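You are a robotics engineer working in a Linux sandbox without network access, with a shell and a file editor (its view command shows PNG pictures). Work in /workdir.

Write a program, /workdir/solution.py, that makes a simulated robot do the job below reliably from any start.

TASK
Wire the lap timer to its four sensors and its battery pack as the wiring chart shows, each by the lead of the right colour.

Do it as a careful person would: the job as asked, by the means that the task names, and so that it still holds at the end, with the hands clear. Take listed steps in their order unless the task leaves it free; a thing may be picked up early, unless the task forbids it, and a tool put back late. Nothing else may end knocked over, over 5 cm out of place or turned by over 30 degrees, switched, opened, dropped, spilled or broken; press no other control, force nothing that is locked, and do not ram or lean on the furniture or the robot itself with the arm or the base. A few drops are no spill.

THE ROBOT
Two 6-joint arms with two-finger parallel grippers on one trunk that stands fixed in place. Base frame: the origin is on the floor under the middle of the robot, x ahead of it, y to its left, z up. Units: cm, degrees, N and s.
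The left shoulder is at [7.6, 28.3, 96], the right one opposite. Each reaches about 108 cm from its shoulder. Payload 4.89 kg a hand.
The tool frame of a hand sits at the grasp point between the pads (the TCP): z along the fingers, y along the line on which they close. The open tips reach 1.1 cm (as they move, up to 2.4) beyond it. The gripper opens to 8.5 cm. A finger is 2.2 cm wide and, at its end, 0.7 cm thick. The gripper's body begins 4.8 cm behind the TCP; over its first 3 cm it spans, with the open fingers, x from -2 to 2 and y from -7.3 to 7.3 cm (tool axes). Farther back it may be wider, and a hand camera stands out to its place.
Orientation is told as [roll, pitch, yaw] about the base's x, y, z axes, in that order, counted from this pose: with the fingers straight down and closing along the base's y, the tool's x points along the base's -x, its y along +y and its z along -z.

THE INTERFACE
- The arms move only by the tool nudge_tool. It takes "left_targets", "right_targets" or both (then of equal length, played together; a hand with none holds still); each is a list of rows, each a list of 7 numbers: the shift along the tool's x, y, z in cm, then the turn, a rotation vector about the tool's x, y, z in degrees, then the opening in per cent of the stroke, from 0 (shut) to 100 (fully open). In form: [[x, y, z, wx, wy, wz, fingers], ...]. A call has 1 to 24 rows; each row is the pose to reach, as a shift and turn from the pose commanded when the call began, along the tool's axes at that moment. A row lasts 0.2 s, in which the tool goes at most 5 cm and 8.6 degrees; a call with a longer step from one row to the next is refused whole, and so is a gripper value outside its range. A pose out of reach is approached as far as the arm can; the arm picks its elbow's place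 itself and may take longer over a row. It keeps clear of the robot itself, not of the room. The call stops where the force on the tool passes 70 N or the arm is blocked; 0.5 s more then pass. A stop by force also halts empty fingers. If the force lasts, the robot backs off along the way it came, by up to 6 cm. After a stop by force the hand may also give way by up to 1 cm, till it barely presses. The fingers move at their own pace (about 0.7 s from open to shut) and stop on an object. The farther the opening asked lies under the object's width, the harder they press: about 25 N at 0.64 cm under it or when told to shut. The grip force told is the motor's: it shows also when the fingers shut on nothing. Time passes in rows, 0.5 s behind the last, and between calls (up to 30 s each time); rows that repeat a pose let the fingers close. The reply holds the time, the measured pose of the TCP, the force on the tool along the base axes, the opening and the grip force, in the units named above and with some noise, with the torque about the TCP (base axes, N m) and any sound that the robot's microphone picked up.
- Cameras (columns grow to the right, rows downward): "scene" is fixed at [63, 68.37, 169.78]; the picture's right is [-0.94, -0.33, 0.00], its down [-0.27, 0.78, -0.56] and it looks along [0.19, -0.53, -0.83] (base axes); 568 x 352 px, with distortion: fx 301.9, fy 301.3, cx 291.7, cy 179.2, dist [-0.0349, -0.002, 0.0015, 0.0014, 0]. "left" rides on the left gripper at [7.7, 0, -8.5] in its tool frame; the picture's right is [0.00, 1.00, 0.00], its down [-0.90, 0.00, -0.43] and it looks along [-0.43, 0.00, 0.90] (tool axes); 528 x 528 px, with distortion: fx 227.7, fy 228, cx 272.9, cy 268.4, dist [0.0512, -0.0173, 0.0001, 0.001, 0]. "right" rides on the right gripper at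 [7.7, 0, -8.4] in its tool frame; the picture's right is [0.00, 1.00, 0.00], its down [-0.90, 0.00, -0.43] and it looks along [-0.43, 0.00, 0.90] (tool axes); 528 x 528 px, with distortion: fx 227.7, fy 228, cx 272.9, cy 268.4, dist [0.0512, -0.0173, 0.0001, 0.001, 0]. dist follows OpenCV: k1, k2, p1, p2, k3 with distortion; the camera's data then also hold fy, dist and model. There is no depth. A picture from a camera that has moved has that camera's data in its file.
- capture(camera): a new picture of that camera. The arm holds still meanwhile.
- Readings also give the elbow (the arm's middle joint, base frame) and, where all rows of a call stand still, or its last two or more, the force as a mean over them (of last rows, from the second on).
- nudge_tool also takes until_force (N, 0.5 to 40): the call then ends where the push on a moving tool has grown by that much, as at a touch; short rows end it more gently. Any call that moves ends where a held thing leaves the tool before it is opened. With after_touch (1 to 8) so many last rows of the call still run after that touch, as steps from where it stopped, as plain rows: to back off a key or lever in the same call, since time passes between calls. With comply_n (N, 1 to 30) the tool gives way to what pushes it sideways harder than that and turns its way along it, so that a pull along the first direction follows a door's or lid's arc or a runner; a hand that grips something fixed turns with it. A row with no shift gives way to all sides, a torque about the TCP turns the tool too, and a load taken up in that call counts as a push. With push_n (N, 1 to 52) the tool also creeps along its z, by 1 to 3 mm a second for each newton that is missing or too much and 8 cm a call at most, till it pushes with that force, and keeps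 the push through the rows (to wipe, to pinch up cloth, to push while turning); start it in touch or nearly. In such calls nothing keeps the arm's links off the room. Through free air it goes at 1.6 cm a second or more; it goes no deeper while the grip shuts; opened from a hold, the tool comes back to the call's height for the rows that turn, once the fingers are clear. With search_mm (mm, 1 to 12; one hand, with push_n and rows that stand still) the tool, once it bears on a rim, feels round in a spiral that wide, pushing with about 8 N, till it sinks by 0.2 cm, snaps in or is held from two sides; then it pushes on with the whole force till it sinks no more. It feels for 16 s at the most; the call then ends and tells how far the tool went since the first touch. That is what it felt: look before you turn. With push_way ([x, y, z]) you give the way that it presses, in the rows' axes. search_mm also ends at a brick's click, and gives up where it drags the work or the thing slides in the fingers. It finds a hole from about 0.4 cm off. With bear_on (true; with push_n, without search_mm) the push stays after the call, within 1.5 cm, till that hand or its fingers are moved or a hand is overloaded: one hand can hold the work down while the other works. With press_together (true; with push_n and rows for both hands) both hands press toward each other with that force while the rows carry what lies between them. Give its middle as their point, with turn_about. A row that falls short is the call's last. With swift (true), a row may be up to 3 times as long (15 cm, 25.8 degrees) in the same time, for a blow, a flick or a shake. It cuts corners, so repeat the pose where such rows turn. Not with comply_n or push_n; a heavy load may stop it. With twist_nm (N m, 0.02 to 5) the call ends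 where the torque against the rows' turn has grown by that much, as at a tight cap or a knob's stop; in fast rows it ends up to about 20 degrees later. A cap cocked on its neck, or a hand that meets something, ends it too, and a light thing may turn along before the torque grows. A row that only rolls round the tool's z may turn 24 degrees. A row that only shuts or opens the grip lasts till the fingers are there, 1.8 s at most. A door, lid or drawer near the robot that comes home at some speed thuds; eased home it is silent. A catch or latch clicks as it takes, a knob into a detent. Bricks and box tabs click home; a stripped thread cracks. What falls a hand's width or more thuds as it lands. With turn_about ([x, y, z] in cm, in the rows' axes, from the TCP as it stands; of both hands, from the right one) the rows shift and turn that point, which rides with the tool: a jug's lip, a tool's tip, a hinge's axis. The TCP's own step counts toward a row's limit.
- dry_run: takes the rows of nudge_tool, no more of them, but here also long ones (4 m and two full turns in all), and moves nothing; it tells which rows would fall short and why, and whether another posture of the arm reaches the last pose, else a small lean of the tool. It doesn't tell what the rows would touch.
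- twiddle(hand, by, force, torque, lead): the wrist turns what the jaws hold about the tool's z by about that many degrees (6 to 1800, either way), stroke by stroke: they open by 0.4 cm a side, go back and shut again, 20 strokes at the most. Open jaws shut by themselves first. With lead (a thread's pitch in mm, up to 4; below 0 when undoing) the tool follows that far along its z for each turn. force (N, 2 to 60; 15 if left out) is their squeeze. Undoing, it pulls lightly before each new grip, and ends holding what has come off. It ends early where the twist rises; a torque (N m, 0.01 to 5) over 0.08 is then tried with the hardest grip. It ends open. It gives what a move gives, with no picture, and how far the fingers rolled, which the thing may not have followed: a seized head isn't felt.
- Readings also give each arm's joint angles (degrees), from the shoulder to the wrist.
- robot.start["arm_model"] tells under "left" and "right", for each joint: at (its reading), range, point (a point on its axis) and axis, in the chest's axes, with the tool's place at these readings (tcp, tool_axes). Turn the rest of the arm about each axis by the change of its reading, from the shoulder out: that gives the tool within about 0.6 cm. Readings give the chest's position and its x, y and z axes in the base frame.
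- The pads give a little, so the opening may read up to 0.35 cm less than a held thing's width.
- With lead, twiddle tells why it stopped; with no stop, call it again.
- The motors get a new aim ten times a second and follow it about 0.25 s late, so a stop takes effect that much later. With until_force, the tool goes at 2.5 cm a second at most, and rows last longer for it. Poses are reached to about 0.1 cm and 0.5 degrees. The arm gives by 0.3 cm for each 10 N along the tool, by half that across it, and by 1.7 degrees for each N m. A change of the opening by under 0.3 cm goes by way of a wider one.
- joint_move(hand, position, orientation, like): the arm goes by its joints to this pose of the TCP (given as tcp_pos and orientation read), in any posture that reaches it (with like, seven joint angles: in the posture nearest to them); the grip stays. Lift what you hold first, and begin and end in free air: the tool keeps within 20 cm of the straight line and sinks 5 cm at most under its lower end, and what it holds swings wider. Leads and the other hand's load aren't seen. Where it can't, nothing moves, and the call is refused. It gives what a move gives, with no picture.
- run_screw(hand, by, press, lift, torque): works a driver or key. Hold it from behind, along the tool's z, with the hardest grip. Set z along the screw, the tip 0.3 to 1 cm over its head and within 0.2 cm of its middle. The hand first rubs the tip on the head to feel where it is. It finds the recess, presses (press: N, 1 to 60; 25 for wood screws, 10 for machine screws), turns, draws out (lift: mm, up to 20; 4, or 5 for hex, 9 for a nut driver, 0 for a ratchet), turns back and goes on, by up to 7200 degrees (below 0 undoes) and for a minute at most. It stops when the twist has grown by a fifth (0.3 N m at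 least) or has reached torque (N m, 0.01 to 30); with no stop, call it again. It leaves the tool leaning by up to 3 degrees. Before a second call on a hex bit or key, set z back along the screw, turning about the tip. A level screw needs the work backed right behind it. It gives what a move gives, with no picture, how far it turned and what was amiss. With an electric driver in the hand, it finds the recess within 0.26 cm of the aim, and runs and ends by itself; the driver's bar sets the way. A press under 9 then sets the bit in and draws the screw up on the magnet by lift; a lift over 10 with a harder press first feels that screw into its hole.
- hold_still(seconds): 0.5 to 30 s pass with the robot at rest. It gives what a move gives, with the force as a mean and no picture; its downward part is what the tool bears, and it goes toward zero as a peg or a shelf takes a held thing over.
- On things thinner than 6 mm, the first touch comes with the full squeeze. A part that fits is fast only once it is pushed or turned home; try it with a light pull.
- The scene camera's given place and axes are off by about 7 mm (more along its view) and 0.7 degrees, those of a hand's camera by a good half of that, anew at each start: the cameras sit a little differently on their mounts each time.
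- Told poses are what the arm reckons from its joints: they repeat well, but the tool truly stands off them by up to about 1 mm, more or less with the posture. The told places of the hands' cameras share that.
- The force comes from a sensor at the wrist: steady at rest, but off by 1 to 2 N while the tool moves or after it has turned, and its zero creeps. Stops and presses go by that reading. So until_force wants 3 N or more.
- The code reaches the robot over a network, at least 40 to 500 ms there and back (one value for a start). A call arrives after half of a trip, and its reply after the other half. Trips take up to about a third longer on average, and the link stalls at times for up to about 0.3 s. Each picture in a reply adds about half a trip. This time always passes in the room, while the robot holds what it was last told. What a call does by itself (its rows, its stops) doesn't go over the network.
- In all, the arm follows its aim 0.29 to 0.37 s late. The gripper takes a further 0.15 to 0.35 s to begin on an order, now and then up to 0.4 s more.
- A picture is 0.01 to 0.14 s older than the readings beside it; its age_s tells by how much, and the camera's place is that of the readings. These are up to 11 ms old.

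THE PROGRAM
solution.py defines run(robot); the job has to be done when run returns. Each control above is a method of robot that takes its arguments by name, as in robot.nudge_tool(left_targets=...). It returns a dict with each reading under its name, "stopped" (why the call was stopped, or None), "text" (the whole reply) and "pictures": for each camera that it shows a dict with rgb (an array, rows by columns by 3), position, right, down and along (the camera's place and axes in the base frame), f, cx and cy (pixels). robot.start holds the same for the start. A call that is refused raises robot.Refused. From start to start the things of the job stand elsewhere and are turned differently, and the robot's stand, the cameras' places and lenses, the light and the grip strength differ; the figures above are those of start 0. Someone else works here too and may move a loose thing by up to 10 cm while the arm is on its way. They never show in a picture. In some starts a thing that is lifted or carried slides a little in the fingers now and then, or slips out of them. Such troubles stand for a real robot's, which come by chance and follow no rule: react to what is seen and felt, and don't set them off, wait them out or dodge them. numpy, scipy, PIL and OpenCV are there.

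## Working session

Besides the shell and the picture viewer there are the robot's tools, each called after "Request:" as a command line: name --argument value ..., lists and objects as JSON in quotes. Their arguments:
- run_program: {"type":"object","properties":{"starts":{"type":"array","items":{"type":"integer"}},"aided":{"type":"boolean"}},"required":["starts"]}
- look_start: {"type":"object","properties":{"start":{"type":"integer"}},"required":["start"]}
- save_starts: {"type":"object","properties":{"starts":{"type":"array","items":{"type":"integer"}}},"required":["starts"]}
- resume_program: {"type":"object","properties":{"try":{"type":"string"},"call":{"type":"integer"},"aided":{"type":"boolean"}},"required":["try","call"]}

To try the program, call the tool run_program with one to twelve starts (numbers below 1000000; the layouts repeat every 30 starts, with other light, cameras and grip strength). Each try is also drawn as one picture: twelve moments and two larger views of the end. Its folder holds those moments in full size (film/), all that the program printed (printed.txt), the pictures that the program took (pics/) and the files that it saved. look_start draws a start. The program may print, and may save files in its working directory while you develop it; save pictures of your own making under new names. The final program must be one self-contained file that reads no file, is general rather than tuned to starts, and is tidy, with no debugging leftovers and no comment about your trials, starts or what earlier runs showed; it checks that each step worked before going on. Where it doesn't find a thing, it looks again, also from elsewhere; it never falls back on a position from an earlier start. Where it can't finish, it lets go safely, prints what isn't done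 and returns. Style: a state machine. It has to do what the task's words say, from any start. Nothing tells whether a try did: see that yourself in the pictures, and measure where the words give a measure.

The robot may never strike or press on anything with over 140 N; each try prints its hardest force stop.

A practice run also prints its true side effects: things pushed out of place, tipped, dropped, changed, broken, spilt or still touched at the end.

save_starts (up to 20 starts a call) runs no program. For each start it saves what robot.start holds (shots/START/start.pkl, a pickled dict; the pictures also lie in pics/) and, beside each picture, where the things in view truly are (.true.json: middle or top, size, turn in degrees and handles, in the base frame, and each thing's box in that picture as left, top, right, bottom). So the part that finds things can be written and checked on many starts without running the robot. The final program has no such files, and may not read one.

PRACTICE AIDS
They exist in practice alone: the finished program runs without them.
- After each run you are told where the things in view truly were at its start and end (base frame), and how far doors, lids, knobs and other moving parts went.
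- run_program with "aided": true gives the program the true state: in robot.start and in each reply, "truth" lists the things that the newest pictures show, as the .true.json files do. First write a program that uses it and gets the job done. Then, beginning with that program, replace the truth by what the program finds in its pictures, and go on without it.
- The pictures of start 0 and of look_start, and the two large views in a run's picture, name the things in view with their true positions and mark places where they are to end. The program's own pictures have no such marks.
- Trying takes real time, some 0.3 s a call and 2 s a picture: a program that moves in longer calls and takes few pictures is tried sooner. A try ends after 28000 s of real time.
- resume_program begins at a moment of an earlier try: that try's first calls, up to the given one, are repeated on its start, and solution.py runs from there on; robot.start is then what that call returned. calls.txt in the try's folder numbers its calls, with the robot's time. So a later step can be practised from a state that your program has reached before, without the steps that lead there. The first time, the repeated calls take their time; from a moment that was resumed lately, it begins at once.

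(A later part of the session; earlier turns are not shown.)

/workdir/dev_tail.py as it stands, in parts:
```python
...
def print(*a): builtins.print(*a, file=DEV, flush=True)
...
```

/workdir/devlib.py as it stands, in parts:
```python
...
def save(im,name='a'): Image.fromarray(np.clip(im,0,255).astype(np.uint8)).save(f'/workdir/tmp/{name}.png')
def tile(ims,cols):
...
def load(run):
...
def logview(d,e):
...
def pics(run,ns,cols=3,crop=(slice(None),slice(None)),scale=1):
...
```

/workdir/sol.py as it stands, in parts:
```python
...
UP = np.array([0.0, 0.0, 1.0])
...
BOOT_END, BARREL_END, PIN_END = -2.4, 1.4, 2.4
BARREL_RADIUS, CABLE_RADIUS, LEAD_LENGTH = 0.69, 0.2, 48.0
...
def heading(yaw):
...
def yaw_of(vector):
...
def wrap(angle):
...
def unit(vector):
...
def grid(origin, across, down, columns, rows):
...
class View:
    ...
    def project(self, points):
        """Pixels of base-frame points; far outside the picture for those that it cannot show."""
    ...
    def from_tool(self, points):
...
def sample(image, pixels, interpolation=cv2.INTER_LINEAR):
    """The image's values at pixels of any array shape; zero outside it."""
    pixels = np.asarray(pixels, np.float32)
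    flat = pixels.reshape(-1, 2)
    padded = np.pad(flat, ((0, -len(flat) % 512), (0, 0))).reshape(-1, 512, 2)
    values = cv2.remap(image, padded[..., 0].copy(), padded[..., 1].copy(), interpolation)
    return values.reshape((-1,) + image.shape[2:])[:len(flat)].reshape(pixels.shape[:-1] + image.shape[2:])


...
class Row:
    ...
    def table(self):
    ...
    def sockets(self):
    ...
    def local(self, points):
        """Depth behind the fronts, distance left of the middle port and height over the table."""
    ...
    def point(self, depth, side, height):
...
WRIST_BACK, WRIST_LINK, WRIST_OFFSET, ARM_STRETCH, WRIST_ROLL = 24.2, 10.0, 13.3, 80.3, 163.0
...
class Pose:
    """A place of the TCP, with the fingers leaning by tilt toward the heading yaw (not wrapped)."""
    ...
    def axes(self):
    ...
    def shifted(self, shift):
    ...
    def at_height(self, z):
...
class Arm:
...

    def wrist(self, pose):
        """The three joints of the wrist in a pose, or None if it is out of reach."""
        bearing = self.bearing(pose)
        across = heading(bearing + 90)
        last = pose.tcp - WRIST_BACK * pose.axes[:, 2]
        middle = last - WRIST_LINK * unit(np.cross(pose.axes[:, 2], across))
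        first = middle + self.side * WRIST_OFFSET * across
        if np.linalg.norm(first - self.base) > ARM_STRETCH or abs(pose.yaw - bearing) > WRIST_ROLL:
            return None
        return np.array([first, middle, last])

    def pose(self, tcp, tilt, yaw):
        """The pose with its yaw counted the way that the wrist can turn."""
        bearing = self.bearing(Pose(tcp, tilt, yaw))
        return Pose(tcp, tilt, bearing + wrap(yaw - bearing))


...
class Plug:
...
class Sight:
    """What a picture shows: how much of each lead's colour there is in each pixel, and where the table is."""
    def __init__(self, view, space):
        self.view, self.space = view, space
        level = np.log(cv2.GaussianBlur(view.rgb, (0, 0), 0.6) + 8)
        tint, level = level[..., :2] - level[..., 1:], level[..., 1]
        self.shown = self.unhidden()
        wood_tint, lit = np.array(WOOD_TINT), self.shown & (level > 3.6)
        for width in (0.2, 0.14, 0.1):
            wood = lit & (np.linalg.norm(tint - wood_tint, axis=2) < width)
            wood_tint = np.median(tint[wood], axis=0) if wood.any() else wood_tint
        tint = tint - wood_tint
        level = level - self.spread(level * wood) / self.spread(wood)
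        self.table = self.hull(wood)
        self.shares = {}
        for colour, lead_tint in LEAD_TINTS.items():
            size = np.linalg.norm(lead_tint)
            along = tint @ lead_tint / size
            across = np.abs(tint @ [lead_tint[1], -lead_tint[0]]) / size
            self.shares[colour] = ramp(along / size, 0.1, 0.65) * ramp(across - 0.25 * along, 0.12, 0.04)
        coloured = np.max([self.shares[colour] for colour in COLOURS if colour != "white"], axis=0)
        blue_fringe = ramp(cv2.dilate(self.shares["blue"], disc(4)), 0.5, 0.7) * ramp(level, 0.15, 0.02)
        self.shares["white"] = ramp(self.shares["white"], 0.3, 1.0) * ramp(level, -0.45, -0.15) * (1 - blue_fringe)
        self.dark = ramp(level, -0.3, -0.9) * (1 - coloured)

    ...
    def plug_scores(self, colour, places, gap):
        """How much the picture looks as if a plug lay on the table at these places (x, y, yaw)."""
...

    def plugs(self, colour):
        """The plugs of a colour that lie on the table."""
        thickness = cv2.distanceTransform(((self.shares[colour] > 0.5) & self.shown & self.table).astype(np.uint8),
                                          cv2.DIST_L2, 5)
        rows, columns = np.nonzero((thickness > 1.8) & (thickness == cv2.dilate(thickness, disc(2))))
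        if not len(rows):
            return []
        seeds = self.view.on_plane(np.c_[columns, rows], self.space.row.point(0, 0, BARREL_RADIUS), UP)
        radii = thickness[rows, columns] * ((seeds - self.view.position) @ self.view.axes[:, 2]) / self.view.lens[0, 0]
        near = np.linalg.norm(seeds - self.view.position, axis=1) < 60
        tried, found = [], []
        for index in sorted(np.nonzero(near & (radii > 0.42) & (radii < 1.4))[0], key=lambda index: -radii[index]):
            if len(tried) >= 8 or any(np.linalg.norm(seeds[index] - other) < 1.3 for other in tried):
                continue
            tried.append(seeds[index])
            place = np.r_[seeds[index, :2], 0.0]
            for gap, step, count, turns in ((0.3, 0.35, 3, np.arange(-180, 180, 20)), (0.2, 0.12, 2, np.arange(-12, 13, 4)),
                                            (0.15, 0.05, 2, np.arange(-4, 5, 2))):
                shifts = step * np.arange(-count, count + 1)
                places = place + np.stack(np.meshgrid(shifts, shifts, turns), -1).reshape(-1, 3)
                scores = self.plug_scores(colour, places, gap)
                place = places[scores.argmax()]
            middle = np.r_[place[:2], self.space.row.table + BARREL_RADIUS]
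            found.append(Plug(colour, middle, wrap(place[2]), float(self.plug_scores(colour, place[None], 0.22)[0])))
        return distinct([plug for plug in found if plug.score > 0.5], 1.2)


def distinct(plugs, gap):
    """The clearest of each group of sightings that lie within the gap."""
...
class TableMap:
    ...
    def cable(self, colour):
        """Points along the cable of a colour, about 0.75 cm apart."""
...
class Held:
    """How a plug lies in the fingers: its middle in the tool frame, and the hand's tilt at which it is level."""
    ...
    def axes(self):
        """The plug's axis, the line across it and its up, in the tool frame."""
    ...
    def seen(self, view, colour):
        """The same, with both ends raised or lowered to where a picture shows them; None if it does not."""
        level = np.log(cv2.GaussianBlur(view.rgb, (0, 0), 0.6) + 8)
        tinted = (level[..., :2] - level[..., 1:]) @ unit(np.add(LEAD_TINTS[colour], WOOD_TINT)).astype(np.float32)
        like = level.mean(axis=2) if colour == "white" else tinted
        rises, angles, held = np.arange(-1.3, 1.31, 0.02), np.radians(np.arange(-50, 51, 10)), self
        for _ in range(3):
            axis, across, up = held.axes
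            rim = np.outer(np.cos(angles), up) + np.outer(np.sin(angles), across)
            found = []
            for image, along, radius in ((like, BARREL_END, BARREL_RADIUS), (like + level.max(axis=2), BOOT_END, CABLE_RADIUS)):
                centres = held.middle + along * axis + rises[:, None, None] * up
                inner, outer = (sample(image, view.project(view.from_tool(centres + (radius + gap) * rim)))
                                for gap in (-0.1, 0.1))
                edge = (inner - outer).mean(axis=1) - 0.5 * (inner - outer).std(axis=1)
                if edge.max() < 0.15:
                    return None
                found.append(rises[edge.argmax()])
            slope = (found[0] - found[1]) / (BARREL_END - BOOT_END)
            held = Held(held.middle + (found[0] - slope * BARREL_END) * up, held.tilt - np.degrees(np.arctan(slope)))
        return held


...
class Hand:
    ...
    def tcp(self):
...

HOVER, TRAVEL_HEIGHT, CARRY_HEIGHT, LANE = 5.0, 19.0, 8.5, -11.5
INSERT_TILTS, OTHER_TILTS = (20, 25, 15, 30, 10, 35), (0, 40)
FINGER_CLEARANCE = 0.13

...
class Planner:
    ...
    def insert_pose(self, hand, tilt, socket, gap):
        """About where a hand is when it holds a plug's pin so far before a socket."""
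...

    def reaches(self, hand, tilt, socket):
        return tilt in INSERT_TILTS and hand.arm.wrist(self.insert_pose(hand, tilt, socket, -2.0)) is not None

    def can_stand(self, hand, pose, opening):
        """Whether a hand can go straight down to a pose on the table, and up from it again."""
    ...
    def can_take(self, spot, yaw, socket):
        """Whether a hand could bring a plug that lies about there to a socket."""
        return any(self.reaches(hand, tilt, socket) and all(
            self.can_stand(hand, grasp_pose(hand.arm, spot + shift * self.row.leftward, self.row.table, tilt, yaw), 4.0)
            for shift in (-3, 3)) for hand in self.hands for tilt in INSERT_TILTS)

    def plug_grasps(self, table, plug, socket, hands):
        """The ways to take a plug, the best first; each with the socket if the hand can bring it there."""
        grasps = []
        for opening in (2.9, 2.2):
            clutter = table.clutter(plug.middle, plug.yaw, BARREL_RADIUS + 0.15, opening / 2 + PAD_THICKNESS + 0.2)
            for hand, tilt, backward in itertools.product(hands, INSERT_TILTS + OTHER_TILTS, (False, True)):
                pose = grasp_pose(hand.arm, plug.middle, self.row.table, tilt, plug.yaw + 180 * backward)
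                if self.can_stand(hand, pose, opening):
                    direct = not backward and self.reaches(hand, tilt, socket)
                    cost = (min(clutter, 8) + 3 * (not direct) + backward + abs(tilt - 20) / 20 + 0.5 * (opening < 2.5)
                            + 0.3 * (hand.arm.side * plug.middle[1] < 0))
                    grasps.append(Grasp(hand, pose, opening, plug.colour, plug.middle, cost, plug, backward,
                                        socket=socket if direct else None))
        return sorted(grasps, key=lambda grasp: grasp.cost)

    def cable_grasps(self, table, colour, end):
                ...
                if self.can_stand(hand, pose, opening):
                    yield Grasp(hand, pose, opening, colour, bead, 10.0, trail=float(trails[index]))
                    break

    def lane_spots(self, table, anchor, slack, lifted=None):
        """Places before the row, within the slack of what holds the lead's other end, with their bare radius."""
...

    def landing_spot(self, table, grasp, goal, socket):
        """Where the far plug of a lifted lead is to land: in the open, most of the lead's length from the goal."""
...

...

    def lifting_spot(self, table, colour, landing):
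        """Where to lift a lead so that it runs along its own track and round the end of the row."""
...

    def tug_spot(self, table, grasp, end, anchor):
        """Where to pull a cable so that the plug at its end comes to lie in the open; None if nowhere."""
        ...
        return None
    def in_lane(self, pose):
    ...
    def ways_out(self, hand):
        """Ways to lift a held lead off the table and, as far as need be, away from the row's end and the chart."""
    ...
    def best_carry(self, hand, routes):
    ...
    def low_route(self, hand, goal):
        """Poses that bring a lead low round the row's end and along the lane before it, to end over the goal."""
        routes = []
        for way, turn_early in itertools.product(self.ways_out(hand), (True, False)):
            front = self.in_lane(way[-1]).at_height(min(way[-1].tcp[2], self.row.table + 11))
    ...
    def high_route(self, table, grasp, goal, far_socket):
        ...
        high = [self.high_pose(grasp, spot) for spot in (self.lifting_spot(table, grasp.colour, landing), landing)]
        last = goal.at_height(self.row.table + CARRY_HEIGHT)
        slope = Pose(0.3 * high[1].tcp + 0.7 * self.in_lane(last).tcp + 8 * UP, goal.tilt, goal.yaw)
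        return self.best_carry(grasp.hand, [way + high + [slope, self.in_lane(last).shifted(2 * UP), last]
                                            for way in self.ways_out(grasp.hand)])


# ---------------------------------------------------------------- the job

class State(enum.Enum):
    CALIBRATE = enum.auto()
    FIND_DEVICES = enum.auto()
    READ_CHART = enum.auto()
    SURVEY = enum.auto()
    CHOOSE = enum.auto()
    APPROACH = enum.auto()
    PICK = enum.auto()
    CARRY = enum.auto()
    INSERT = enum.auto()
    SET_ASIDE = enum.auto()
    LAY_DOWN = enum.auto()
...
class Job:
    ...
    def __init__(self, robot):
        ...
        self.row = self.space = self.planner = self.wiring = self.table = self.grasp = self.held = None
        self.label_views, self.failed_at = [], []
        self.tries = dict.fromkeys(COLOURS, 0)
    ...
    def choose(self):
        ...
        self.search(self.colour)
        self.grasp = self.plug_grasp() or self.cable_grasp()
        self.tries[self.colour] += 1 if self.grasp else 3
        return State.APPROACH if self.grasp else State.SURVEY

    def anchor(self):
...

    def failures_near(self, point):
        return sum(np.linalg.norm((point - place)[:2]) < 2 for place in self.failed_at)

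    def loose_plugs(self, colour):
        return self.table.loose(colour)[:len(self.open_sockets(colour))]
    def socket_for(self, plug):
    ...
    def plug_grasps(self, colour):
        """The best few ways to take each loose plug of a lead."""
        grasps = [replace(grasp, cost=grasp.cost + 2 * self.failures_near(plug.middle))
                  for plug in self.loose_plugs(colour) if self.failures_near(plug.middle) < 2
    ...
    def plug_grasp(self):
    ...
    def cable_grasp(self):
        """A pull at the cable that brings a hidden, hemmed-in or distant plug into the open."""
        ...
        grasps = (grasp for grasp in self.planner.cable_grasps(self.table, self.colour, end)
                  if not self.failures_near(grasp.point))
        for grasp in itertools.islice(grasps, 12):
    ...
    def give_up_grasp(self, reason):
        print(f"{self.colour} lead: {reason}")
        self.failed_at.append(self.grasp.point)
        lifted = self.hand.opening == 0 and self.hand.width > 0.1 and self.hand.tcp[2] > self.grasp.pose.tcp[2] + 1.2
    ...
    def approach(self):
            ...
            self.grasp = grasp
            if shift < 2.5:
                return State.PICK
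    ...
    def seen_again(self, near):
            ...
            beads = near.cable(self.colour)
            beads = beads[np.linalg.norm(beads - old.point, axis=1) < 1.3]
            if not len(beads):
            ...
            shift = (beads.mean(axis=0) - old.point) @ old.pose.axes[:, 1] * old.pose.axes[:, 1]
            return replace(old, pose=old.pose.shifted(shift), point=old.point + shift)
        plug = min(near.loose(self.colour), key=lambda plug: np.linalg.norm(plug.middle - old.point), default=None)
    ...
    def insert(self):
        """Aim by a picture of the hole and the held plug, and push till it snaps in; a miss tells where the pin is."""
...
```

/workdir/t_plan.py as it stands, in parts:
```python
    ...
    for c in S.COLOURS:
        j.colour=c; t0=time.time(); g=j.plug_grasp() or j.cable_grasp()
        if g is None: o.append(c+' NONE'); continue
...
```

```bash
cd /workdir && python3 - <<'EOF'
from devlib import *
d=load('013_start1')
for n in (238,244):
    e=d['by'][n]; print(n,[ (t['centre'],t['tilt'],t['yaw']) for t in e['truth'] if t['name']=='yellow plug'], e['reading']['right_tcp_pos'], e['reading']['right_orientation'])
pics('013_start1',[229,238,244],3,(slice(130,330),slice(160,360)),2); a=np.array(Image.open('tmp/a.png'))
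pics('013_start2',[286,290,314],3,(slice(64,464),slice(64,464))); b=np.array(Image.open('tmp/a.png'))
save(np.vstack([a,b]))
EOF
```

```text
238 [([76.3, -12.6, 77.3], 80, 86.0), ([80.6, -26.0, 77.5], 92, -90.0)] [75.59, -12.64, 79.55] [0.0, -20.0, 0.3]
244 [([76.0, -12.8, 77.9], 112, 98.0), ([80.6, -26.0, 77.5], 92, -90.0)] [74.36, -12.78, 79.54] [0.3, -47.9, 0.0]
```

View /workdir/tmp/a.png

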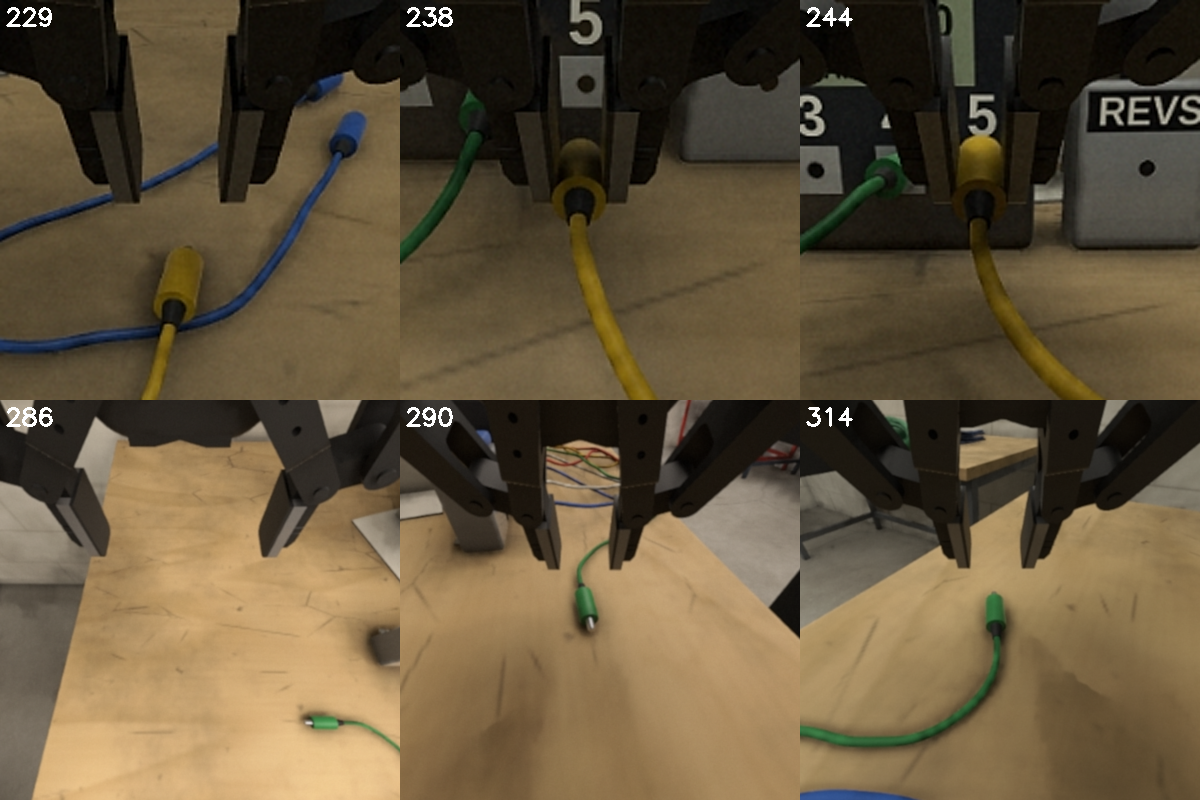

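```bash
cd /workdir && grep -n "^287" runs/013_start2/dev.txt; python3 - <<'EOF'
from devlib import *
np.set_printoptions(precision=2,suppress=True)
d=load('013_start2')
for n in (284,286,290,314):
    e=d['by'][n]; v=logview(d,e); s=S.Sight(v,d['space'])
    print(n,e['reading'][e['arm']+'_orientation'],[(p.middle,round(p.yaw),round(p.score,2),s.plug_scores('green',np.array([[*p.middle[:2],p.yaw+180]]),0.22)) for p in s.plugs('green')])
for n in range(287,297):
    e=d['by'][n]; print(n,e['state'],'pic' in e,e['reading']['left_tcp_pos'],e['reading']['left_orientation'])
EOF
```

```text
51:287 t=890 wall=990 green ('left', 'plug', array([75.19, 25.31]), 'tilt 20 yaw -100 back False cost 3.0', None, (array([69.86, 22.55]), 0))
284 [-0.2, -0.2, 0.2] [(array([75.11, 26.05, 74.63]), 92, 0.52, array([0.09]))]
286 [-0.2, -0.2, 0.2] [(array([75.19, 25.31, 74.63]), -100, 0.62, array([0.42]))]
290 [0.1, -19.9, -100.0] [(array([75.4 , 25.66, 74.63]), -98, 0.61, array([0.35]))]
314 [-0.6, -25.1, 120.5] [(array([72.39, 23.18, 74.63]), 122, 0.77, array([0.34]))]
287 survey True [84.88, 42.2, 97.77] [-0.2, -0.2, 0.2]
288 approach False [75.44, 26.31, 81.43] [0.0, -20.0, -100.1]
289 approach False [75.44, 26.32, 81.4] [0.1, -19.9, -100.0]
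290 approach True [75.44, 26.32, 81.4] [0.1, -19.9, -100.0]
291 pick False [75.6, 26.76, 81.4] [0.1, -19.9, -98.2]
292 pick False [75.65, 26.74, 77.43] [0.1, -19.9, -98.2]
293 pick False [75.64, 26.72, 76.61] [0.0, -19.9, -98.2]
294 pick False [75.65, 26.73, 76.71] [0.1, -19.9, -98.2]
295 pick False [75.66, 26.73, 76.72] [0.1, -19.9, -98.2]
296 carry False [74.55, 26.77, 82.46] [0.3, -20.1, -77.1]
```

```bash
cd /workdir && python3 - <<'EOF'
from devlib import *
np.set_printoptions(precision=2,suppress=True)
d=load('013_start2'); ims=[]
for n in (284,286,290):
    e=d['by'][n]; v=logview(d,e); s=S.Sight(v,d['space'])
    t=[t for t in e['truth'] if t['name']=='green plug' and t['centre'][2]<76][0]; c=np.array(t['centre']); print(t)
    px=v.project(S.grid(c+[3,5,0],[0,-0.025,0],[-0.025,0,0],400,240))
    ims+=[S.sample(v.rgb,px,cv2.INTER_CUBIC),255*S.sample(s.shares['green'],px),255*S.sample(s.dark,px)]
    pl=np.array([[*(c[:2]+[dx,dy]),y] for dx in np.arange(-.3,.31,.05) for dy in np.arange(-.4,.41,.05) for y in range(76,100,2)]); sc=s.plug_scores('green',pl,0.22); print(pl[sc.argmax()],sc.max())
save(tile(ims,3))
EOF
```

```text
{'name': 'green plug', 'centre': [75.2, 25.4, 74.7], 'size': [1.4, 1.4, 4.8], 'yaw': 0.0, 'tilt': 90, 'foot_top_z': [73.9, 75.5]}
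[75.1 25.8 92. ] 0.4890483850240708
{'name': 'green plug', 'centre': [75.2, 25.4, 74.7], 'size': [1.4, 1.4, 4.8], 'yaw': 0.0, 'tilt': 90, 'foot_top_z': [73.9, 75.5]}
[75.15 25.15 90.  ] 0.8244754081964493
{'name': 'green plug', 'centre': [75.2, 25.4, 74.7], 'size': [1.4, 1.4, 4.8], 'yaw': 0.0, 'tilt': 90, 'foot_top_z': [73.9, 75.5]}
[75.35 25.35 90.  ] 0.7258538845489966
```

View /workdir/tmp/a.png

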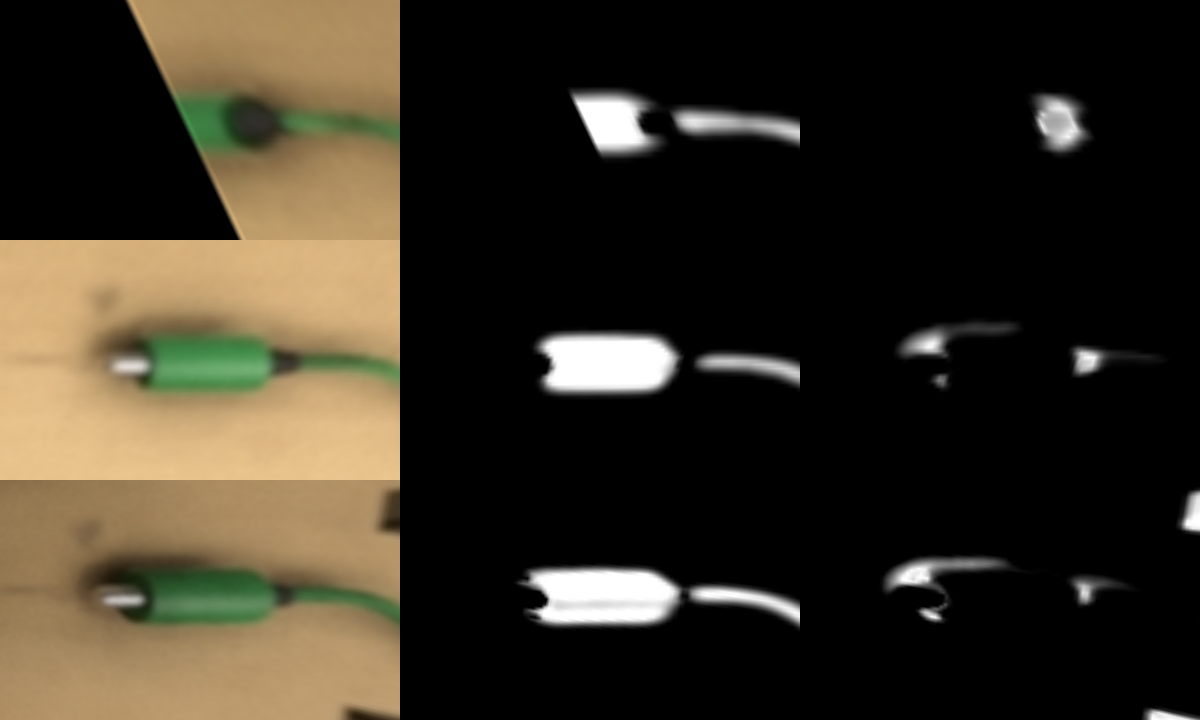

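```bash
cd /workdir && python3 - <<'EOF'
def sub(name, *pairs):
    p=f'/workdir/src/{name}.py'; s=open(p).read()
    for a,b in pairs:
        if isinstance(a,tuple):
            i=s.index(a[0]); j=s.index(a[1],i) if a[1] else len(s); s=s[:i]+b+s[j:]
        else:
            assert a in s,a; s=s.replace(a,b)
    open(p,'w').write(s)
import inspect; open('/workdir/ed.py','w').write('''def sub(name, *pairs):
    p=f'/workdir/src/{name}.py'; s=open(p).read()
    for a,b in pairs:
        if isinstance(a,tuple):
            i=s.index(a[0]); j=s.index(a[1],i) if a[1] else len(s); s=s[:i]+b+s[j:]
        else:
            assert a in s,a; s=s.replace(a,b)
    open(p,'w').write(s)
''')
sub('a_head',("((0, -len(flat) % 512), (0, 0))","((0, 512 - len(flat) % 512), (0, 0))"))
sub('f_leads',(("    def plugs(self, colour):","        thickness ="),'''    def best_place(self, colour, place, gap, step, count, turns):
        shifts = step * np.arange(-count, count + 1)
        places = place + np.stack(np.meshgrid(shifts, shifts, turns), -1).reshape(-1, 3)
        return places[self.plug_scores(colour, places, gap).argmax()]

    def plugs(self, colour):
        """The plugs of a colour that lie on the table."""
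'''),
(("            place = np.r_[seeds[index, :2], 0.0]","        return distinct("),'''            rough = self.best_place(colour, np.r_[seeds[index, :2], 0.0], 0.3, 0.35, 3, np.arange(-180, 180, 15))
            for turn in (0, 180):
                place = self.best_place(colour, rough + [0, 0, turn], 0.2, 0.15, 3, np.arange(-15, 16, 5))
                place = self.best_place(colour, place, 0.15, 0.05, 2, np.arange(-4, 5, 2))
                middle = np.r_[place[:2], self.space.row.table + BARREL_RADIUS]
                found.append(Plug(colour, middle, wrap(place[2]), float(self.plug_scores(colour, place[None], 0.22)[0])))
'''))
sub('f_zheld',(("                if edge.max() < 0.15:","            slope ="),'''                if edge.max() < 0.15:
                    return None
                clear = np.nonzero((edge == ndimage.maximum_filter(edge, 15)) & (edge >= share * edge.max()))[0]
                found.append(rises[clear[-1]])
'''),
("for image, along, radius in ((like, BARREL_END, BARREL_RADIUS), (like + level.max(axis=2), BOOT_END, CABLE_RADIUS)):",
 "for image, along, radius, share in ((like, BARREL_END, BARREL_RADIUS, 0.4),\n                                                (like + level.max(axis=2), BOOT_END, CABLE_RADIUS, 1.0)):"),
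("(0, 0), 0.6) + 8)","(0, 0), 0.6) + 5)"))
EOF
cat > t_held2.py <<'EOF'
from devlib import *
np.set_printoptions(linewidth=200,precision=2,suppress=True)
E=[]
for run in sys.argv[1:]:
    d=load(run)
    for e in d['log']:
        if 'pic' in e and e['state']=='insert' and e['truth']:
            h=S.Held(*e['held']) if isinstance(e['held'],tuple) else S.Held(e['held'],e['tilt'])
            v=logview(d,e); h=S.Held((d['Row'].sockets[e['socket']]-[5.4,0,0.5]-v.tcp)@v.tool_axes*[1,0,1],-e['reading'][e['arm']+'_orientation'][1]); c=v.from_tool(h.middle)
            T=[t for t in e['truth'] if t['name']==e['colour']+' plug']
            t=min(T,key=lambda t:np.linalg.norm(t['centre']-c))
            g=h.seen(v,e['colour'])
            if g is None: print(run,e['n'],'None'); continue
            er=(v.from_tool(g.middle)[2]-t['centre'][2],h.tilt-g.tilt-(t['tilt']-90)); E.append(er)
            if abs(er[0])>0.2 or abs(er[1])>3: print(run,e['n'],e['colour'][:3],np.array(t['centre'])-c,t['tilt']-90,'err',np.round(er,2))
print(len(E),np.median(E,0),np.std(E,0))
EOF
python3 t_held2.py 011_start5 011_start8 011_start1 013_start1 013_start2 013_start14 013_start27; cat t_plugs.py | head -30
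```

```text
011_start8 302 whi [ 0.37  0.03 -0.2 ] 1 err [ 0.22 -1.6 ]
011_start1 74 blu [-0.17  0.04  0.08] 1 err [-0.22  0.51]
011_start1 320 whi [-0.25 -0.13 -0.02] 3 err [ 0.25 10.11]
013_start14 180 yel [ 0.04  0.   -0.01] 1 err [-0.05 -3.41]
013_start14 202 yel [ 0.08  0.02 -0.01] 1 err [ 0.21 -0.1 ]
013_start14 297 gre [ 0.18  0.08 -0.11] 7 err [ 0.03 -3.69]
013_start27 88 gre [-0.54 -0.03  0.23] 13 err [-0.28  0.11]
79 [-0.02 -0.5 ] [0.1  1.69]
from devlib import *
import time
np.set_printoptions(linewidth=200,precision=2,suppress=True)
rows=pickle.load(open('tmp/rows.pkl','rb')); charts=pickle.load(open('tmp/charts.pkl','rb'))
errs=[];ims=[]
PAL=dict(red=(255,0,0),green=(0,255,0),blue=(0,80,255),yellow=(255,255,0),white=(255,255,255))
for s in SURVEY:
    sh=survey(s)['shots']; off,row=rows[s]; sp=S.Space(row,np.array(charts[s],float))
    for k,x in enumerate(sh[:4]):
        v=view(x,off[x['arm']]); t0=time.time(); si=S.Sight(v,sp); t1=time.time()
        for c in S.COLOURS:
            T=[t for t in x['truth'] if t['name']==c+' plug']; P=si.plugs(c); used=set()
            for p in P:
                d=[np.linalg.norm(np.array(t['centre'])-p.middle) for t in T]
                if not d or min(d)>1.2: print(s,k,'FALSE',p); continue
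                t=T[int(np.argmin(d))]; used.add(int(np.argmin(d)))
                e=(p.middle-t['centre']); h=t['yaw']+90
                errs.append((e@S.heading(h),e@S.heading(h+90),S.wrap(p.yaw-h),p.score,np.linalg.norm(p.middle-v.position)))
                if abs(errs[-1][2])>12 or p.score<0.6: print(s,k,c,np.array(errs[-1]))
            for i,t in enumerate(T):
                px=v.project(np.array(t['centre'])[None])
                if i not in used and v.inside(px,8).all() and S.sample(si.shown.astype(np.float32),px)[0]>.9: print(s,k,'MISS',c,t['centre'],px[0])
        if s in (1,2,5) and k<3:
            im=v.rgb*0.4*(0.3+0.7*si.shown[...,None]); im[~si.table]+=(30,0,40)
            for c in S.COLOURS: im=im+(si.shares[c]*si.shown)[...,None]*(np.array(PAL[c])-im)
            ims.append(np.rot90(im,2))
print(t1-t0,time.time()-t1)
e=np.array(errs); print(len(e),np.percentile(e,[1,10,50,90,99],axis=0))
save(tile(ims,3))
```

```bash
cd /workdir && python3 t_plugs.py | tail -22 && python3 - <<'EOF'
from ed import sub
sub('e_space',(("    def wrist(self, pose):","    def pose(self"),'''    def wrist(self, pose, spare=0.0):
        """The three joints of the wrist in a pose, or None unless it is in reach with so much to spare."""
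        bearing = self.bearing(pose)
        across = heading(bearing + 90)
        last = pose.tcp - WRIST_BACK * pose.axes[:, 2]
        middle = last - WRIST_LINK * unit(np.cross(pose.axes[:, 2], across))
        first = middle + self.side * WRIST_OFFSET * across
        if np.linalg.norm(first - self.base) > ARM_STRETCH - spare or abs(pose.yaw - bearing) > WRIST_ROLL - 5 * spare:
            return None
        return np.array([first, middle, last])

    def reaches(self, pose, spare=0.0):
        return self.wrist(pose, spare) is not None

'''))
sub('h_plan',
("    def reaches(self, hand, tilt, socket):\n        return tilt in INSERT_TILTS and hand.arm.wrist(self.insert_pose(hand, tilt, socket, -2.0)) is not None",
 "    def can_insert(self, hand, tilt, socket):\n        return tilt in INSERT_TILTS and hand.arm.reaches(self.insert_pose(hand, tilt, socket, -2.0), 0.5)"),
("self.reaches(hand, tilt, socket)","self.can_insert(hand, tilt, socket)"),
("+ 0.3 * (hand.arm.side * plug.middle[1] < 0))","+ 0.3 * (hand.arm.side * plug.middle[1] < 0) + 3 * (not hand.arm.reaches(pose.shifted(6.5 * UP), 1.0)))"),
(("    def landing_spot","    def lifting_spot"),'''    def landing_path(self, table, grasp, goal, socket):
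        """Poses that set the far plug of a hanging lead down and drag it till it lies flat in the open; or None."""
        spots, bare = self.lane_spots(table, goal.tcp, LEAD_LENGTH - 9, grasp.colour)
        spans = (goal.tcp - spots) @ self.row.leftward
        costs = (8 - np.minimum(bare, 8) + 0.15 * np.abs(np.abs(spans) - (LEAD_LENGTH - 16))
                 + 0.06 * np.linalg.norm(spots - grasp.point, axis=1))
        paths = []
        for index in np.argsort(costs):
            along = np.sign(spans[index]) * self.row.leftward
            path = [self.high_pose(grasp, spots[index] - 11 * along),
                    self.in_lane(Pose(spots[index] + 25 * along + 31 * UP, 30.0, self.row.yaw))]
            if abs(path[0].tcp[1]) < HIGH_SIDE and all(grasp.hand.arm.reaches(pose, 0.5) for pose in path):
                if self.can_take(spots[index], yaw_of(-along), socket):
                    return path
                paths.append(path)
            if len(paths) > 25:
                break
        return paths[0] if paths else None

    def high_pose(self, grasp, spot):
        """The pose in which the far plug of a held lead hangs just over a spot."""
        droop = (-3.0 if grasp.backward else 2.0) * self.row.inward
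        return Pose(spot + droop + (LEAD_LENGTH + 5) * UP, 30.0 if grasp.backward else 45.0, self.row.yaw)

'''),
(("    def lifting_spot","    def tug_spot"),'''    def lifting_path(self, table, grasp):
        """Poses that lift a lead along its own track and round the end of the row; none if it lies before the row."""
        depths, sides, _ = self.row.local(table.cable(grasp.colour)).T
        if not (depths > -2).any():
            return []
        side, ends = np.median(sides[depths > -2]), self.row.local(self.row.boxes)[:, 1]
        side = max(side, ends.max() + 11) if side > 0 else min(side, ends.min() - 11)
        spot = self.row.point(-7, side, 0)
        return [self.high_pose(grasp, np.clip(spot, [0, -HIGH_SIDE, 0], [np.inf, HIGH_SIDE, np.inf]))]

'''),
(("        routes = []\n        for way, turn_early",None),'''        last = goal.at_height(self.row.table + CARRY_HEIGHT)
        routes = []
        for way in self.ways_out(hand):
            front = self.in_lane(way[-1]).at_height(min(way[-1].tcp[2], self.row.table + 11))
            middles = [[Pose(front.tcp, goal.tilt, goal.yaw)], [front]]
            if self.row.local(hand.pose.tcp)[0] < -6:
                middles.insert(0, [])
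            routes += [way + middle + [self.in_lane(goal).at_height(front.tcp[2]), last] for middle in middles]
        return self.best_carry(hand, routes)

    def high_route(self, table, grasp, goal, far_socket):
        """Poses that peel a free lead off the table and off other leads, land its far plug and end over the goal."""
        landing = self.landing_path(table, grasp, goal, far_socket)
        if landing is None:
            return None
        last = goal.at_height(self.row.table + CARRY_HEIGHT)
        path = self.lifting_path(table, grasp) + landing + [self.in_lane(last).shifted(2 * UP), last]
        return self.best_carry(grasp.hand, [way + path for way in self.ways_out(grasp.hand)])
'''),
("CARRY_HEIGHT, LANE = 5.0, 19.0, 8.5, -11.5","CARRY_HEIGHT, LANE, HIGH_SIDE = 5.0, 19.0, 8.5, -11.5, 56.0"),
("FINGER_CLEARANCE = 0.13","FINGER_CLEARANCE, TUG_COST = 0.13, 7.0"),
("colour, bead, 10.0, trail","colour, bead, TUG_COST, trail"),
)
sub('i_job',
("self.label_views, self.failed_at = [], []","self.label_views, self.failures = [], []"),
("        self.grasp = self.plug_grasp() or self.cable_grasp()\n","""        self.grasp = self.plug_grasp()
        if self.grasp is None or self.grasp.cost > TUG_COST:
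            self.grasp = self.cable_grasp() or self.grasp
"""),
(("    def failures_near","    def loose_plugs"),'''    def doubt(self, grasp):
        """What failed grasps of the same kind at about the same place add to the cost of this one."""
        return sum(5 if failed.hand is grasp.hand else 2.5 for failed in self.failures
                   if failed.colour == grasp.colour and (failed.plug is None) == (grasp.plug is None)
                   and np.linalg.norm(failed.point - grasp.point) < 4)

'''),
(("        grasps = [replace(grasp, cost","        return sorted(grasps, key"),'''        grasps = [replace(grasp, cost=grasp.cost + self.doubt(grasp)) for plug in self.loose_plugs(colour) for hand in self.hands
                  for grasp in self.planner.plug_grasps(self.table, plug, self.socket_for(plug), [hand])[:3]]
'''),
("                  if not self.failures_near(grasp.point))","                  if not self.doubt(grasp))"),
("self.failed_at.append(self.grasp.point)","self.failures.append(self.grasp)"),
("            if shift < 2.5:","            if shift < (2.5 if grasp.plug else 0.8):"),
(("            beads = beads[np.linalg.norm(beads - old.point, axis=1) < 1.3]","            return replace(old, pose="),'''            gaps = np.linalg.norm(beads - old.point, axis=1)
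            if not len(beads) or gaps.min() > 4:
                return None
            across = heading(old.pose.yaw + 90)
            shift = (beads[gaps < gaps.min() + 0.7].mean(axis=0) - old.point) @ across * across
            if not self.planner.can_stand(self.hand, old.pose.shifted(shift), old.opening):
                return None
'''),
)
EOF
sed -i 's/g=j.plug_grasp() or j.cable_grasp()/g=j.plug_grasp(); g=g if g and g.cost<=7 else (j.cable_grasp() or g)/; s/r3\[2:4\]/r3[2:-2]/' t_plan.py; python3 t_plan.py | cut -c1-100
```

```text
2 0 FALSE Plug(colour='red', middle=array([84.38, 18.16, 74.68]), yaw=np.float64(-148.0), score=0.5506572314724326)
2 0 FALSE Plug(colour='white', middle=array([88.75, 46.52, 74.68]), yaw=np.float64(170.0), score=0.50667689666152)
2 2 FALSE Plug(colour='red', middle=array([84.38, 18.27, 74.68]), yaw=np.float64(-145.0), score=0.5826078945398331)
14 0 FALSE Plug(colour='white', middle=array([90.79, 52.75, 74.74]), yaw=np.float64(-170.0), score=0.5323467226326466)
23 1 blue [ 0.16 -0.29  0.    0.59 47.86]
24 1 MISS yellow [90.0, -34.1, 74.7] [302.26 253.52]
0.16750693321228027 0.11825037002563477
229 [[-0.26 -0.29 -4.    0.62 25.89]
 [-0.15 -0.14 -3.    0.7  28.68]
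 [ 0.03 -0.02 -1.    0.82 36.49]
 [ 0.27  0.14  1.2   0.91 45.11]
 [ 0.49  0.33  4.44  0.94 47.62]]
1 r:l P t20 c0.5 s1 [-5,36,53] [-3,45,53] [-11,9,31]
   g:l P t35 c0.8 s3 [-5,34,53] [-6,35,53] [-11,-1,31]
   b:r P t20 c0.0 s0 [-5,-40,53] [-8,-37,53] [-12,-1,31]
   y:r P t30 c0.5 s8 [-5,-43,53] [-8,-50,53] [-11,-14,31]
   w:l P t30 c0.5 s6 [-5,50,53] [-3,59,53] [-12,23,31]
2 r:l P t10 c6.3 sNone [-10,30,53] [-12,9,53] [-11,45,31]
   g:l C4 t30 c7.0 sNone low
   b:r P t20 c0.0 s0 [-5,-50,53] [-7,-36,53] [-11,0,31]
   y:r P t20 c0.0 s8 [-5,-37,53] [-3,-48,53] [-11,-12,31]
   w:l P t20 c0.0 s6 [-5,52,53] [-3,56,53] [-11,20,31]
5 r:l P t30 c0.5 s1 [-5,38,53] [-6,46,53] [-12,10,31]
   g:l P t20 c0.0 s3 [-5,30,53] [-6,40,53] [-12,3,31]
   b:r P t20 c0.0 s0 [-5,-45,53] [-8,-36,53] [-12,-1,31]
   y:r C12 t30 c7.0 sNone low
   w:l P t20 c0.0 s6 [-5,44,53] [-3,56,53] [-12,20,31]
6 r:l P t20 c3.2 s1 [-5,30,53] [-3,47,53] [-11,11,31]
   g:l P t40 c4.0 sNone [-5,32,53] [-3,60,53] [-12,25,31]
   b:r P t20 c0.0 s0 [-5,-48,53] [-7,-36,53] [-11,0,31]
   y:r P t20 c0.0 s8 [-5,-42,53] [-6,-44,53] [-12,-8,31]
   w:l P t35 c3.8 s6 [-5,44,53] [-3,56,53] [-12,20,31]
8 r:l P t20 c0.0 s1 [-5,30,53] [-3,47,53] [-12,11,31]
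   g:l P t20 c0.0 s3 [-5,43,53] [-9,44,53] [-12,8,31]
   b:r P t30 c0.5 s0 [-5,-52,53] [-8,-36,53] [-12,-1,31]
   y:r P t20 c0.0 s8 [-5,-44,53] [-3,-54,53] [-11,-18,31]
   w:l P t20 c0.0 s6 [-5,57,53] [-9,56,53] [-12,20,31]
12 r:l P t20 c0.2 s1 [-5,38,53] [-7,52,53] [-12,16,31]
   g:l P t20 c0.0 s3 [-5,30,53] [-6,38,53] [-12,2,31]
   b:r P t35 c3.8 s0 [-5,-40,53] [-7,-36,53] [-11,-1,31]
   y:r P t20 c0.0 s8 [-5,-38,53] [-3,-54,53] [-12,-18,31]
   w:l P t25 c0.4 s6 [-5,41,53] [-3,56,53] [-12,20,31]
14 r:l P t20 c0.0 s1 [-5,31,53] [-7,41,53] [-12,5,31]
   g:l P t20 c0.0 s3 [-5,38,53] [-7,29,53] [-11,-7,31]
   b:r P t20 c0.0 s0 [-5,-50,53] [-7,-36,53] [-12,0,31]
   y:r P t20 c0.0 s8 [-5,-45,53] [-6,-51,53] [-12,-16,31]
   w:l P t20 c0.0 s6 [-5,49,53] [-6,56,53] [-11,20,31]
17 r:l P t20 c0.0 s1 [-5,31,53] [-6,47,53] [-12,11,31]
   g:l P t20 c0.0 s3 [-5,37,53] [-9,34,53] [-12,-2,31]
   b:r P t20 c0.0 s0 [-5,-43,53] [-7,-36,53] [-12,0,31]
   y:r C4 t30 c7.0 sNone low
   w:l P t35 c3.8 s6 [-5,49,53] [-6,56,53] [-12,20,31]
22 r:l C19 t30 c7.0 sNone low
   g:l P t20 c0.0 s3 [-5,41,53] [-8,29,53] [-11,-7,31]
   b:r P t25 c0.2 s0 [-5,-43,53] [-8,-37,53] [-11,-1,31]
   y:r P t35 c3.8 s8 [-5,-39,53] [-6,-55,53] [-12,-18,31]
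   w:l P t20 c0.0 s6 [-5,54,53] [-9,48,53] [-11,12,31]
23 r:l P t15 c2.5 s1 [-5,30,53] [-6,43,53] [-12,7,31]
   g:l P t20 c0.3 s3 [-5,41,53] [-6,46,53] [-11,10,31]
   b:r C17 t0 c7.0 sNone low
   y:r P t10 c4.5 sNone [-10,-37,53] [-12,-1,53] [-11,-37,31]
   w:l P t35 c3.8 s6 [-5,36,53] [-9,44,53] [-12,8,31]
24 r:l P t20 c0.0 s1 [-5,30,53] [-6,44,53] [-11,8,31]
   g:l P t20 c2.5 s3 [-5,42,53] [-6,30,53] [-12,-6,31]
   b:r P t20 c0.0 s0 [-5,-50,53] [-8,-36,53] [-12,0,31]
   y:r P t0 c4.0 sNone [-5,-37,53] [-7,-2,53] [-11,-38,31]
   w:l P t35 c3.8 s6 [-5,39,53] [-10,50,53] [-11,14,31]
27 r:l P t20 c2.8 s1 [-5,31,53] [-5,47,53] [-12,11,31]
   g:l P t25 c0.2 s3 [-5,30,53] [-6,37,53] [-11,1,31]
   b:r P t20 c0.5 s0 [-5,-38,53] [-8,-36,53] [-12,-1,31]
   y:r C4 t30 c7.0 sNone low
   w:l P t35 c3.8 s6 [-5,40,53] [-11,56,53] [-11,20,31]
```

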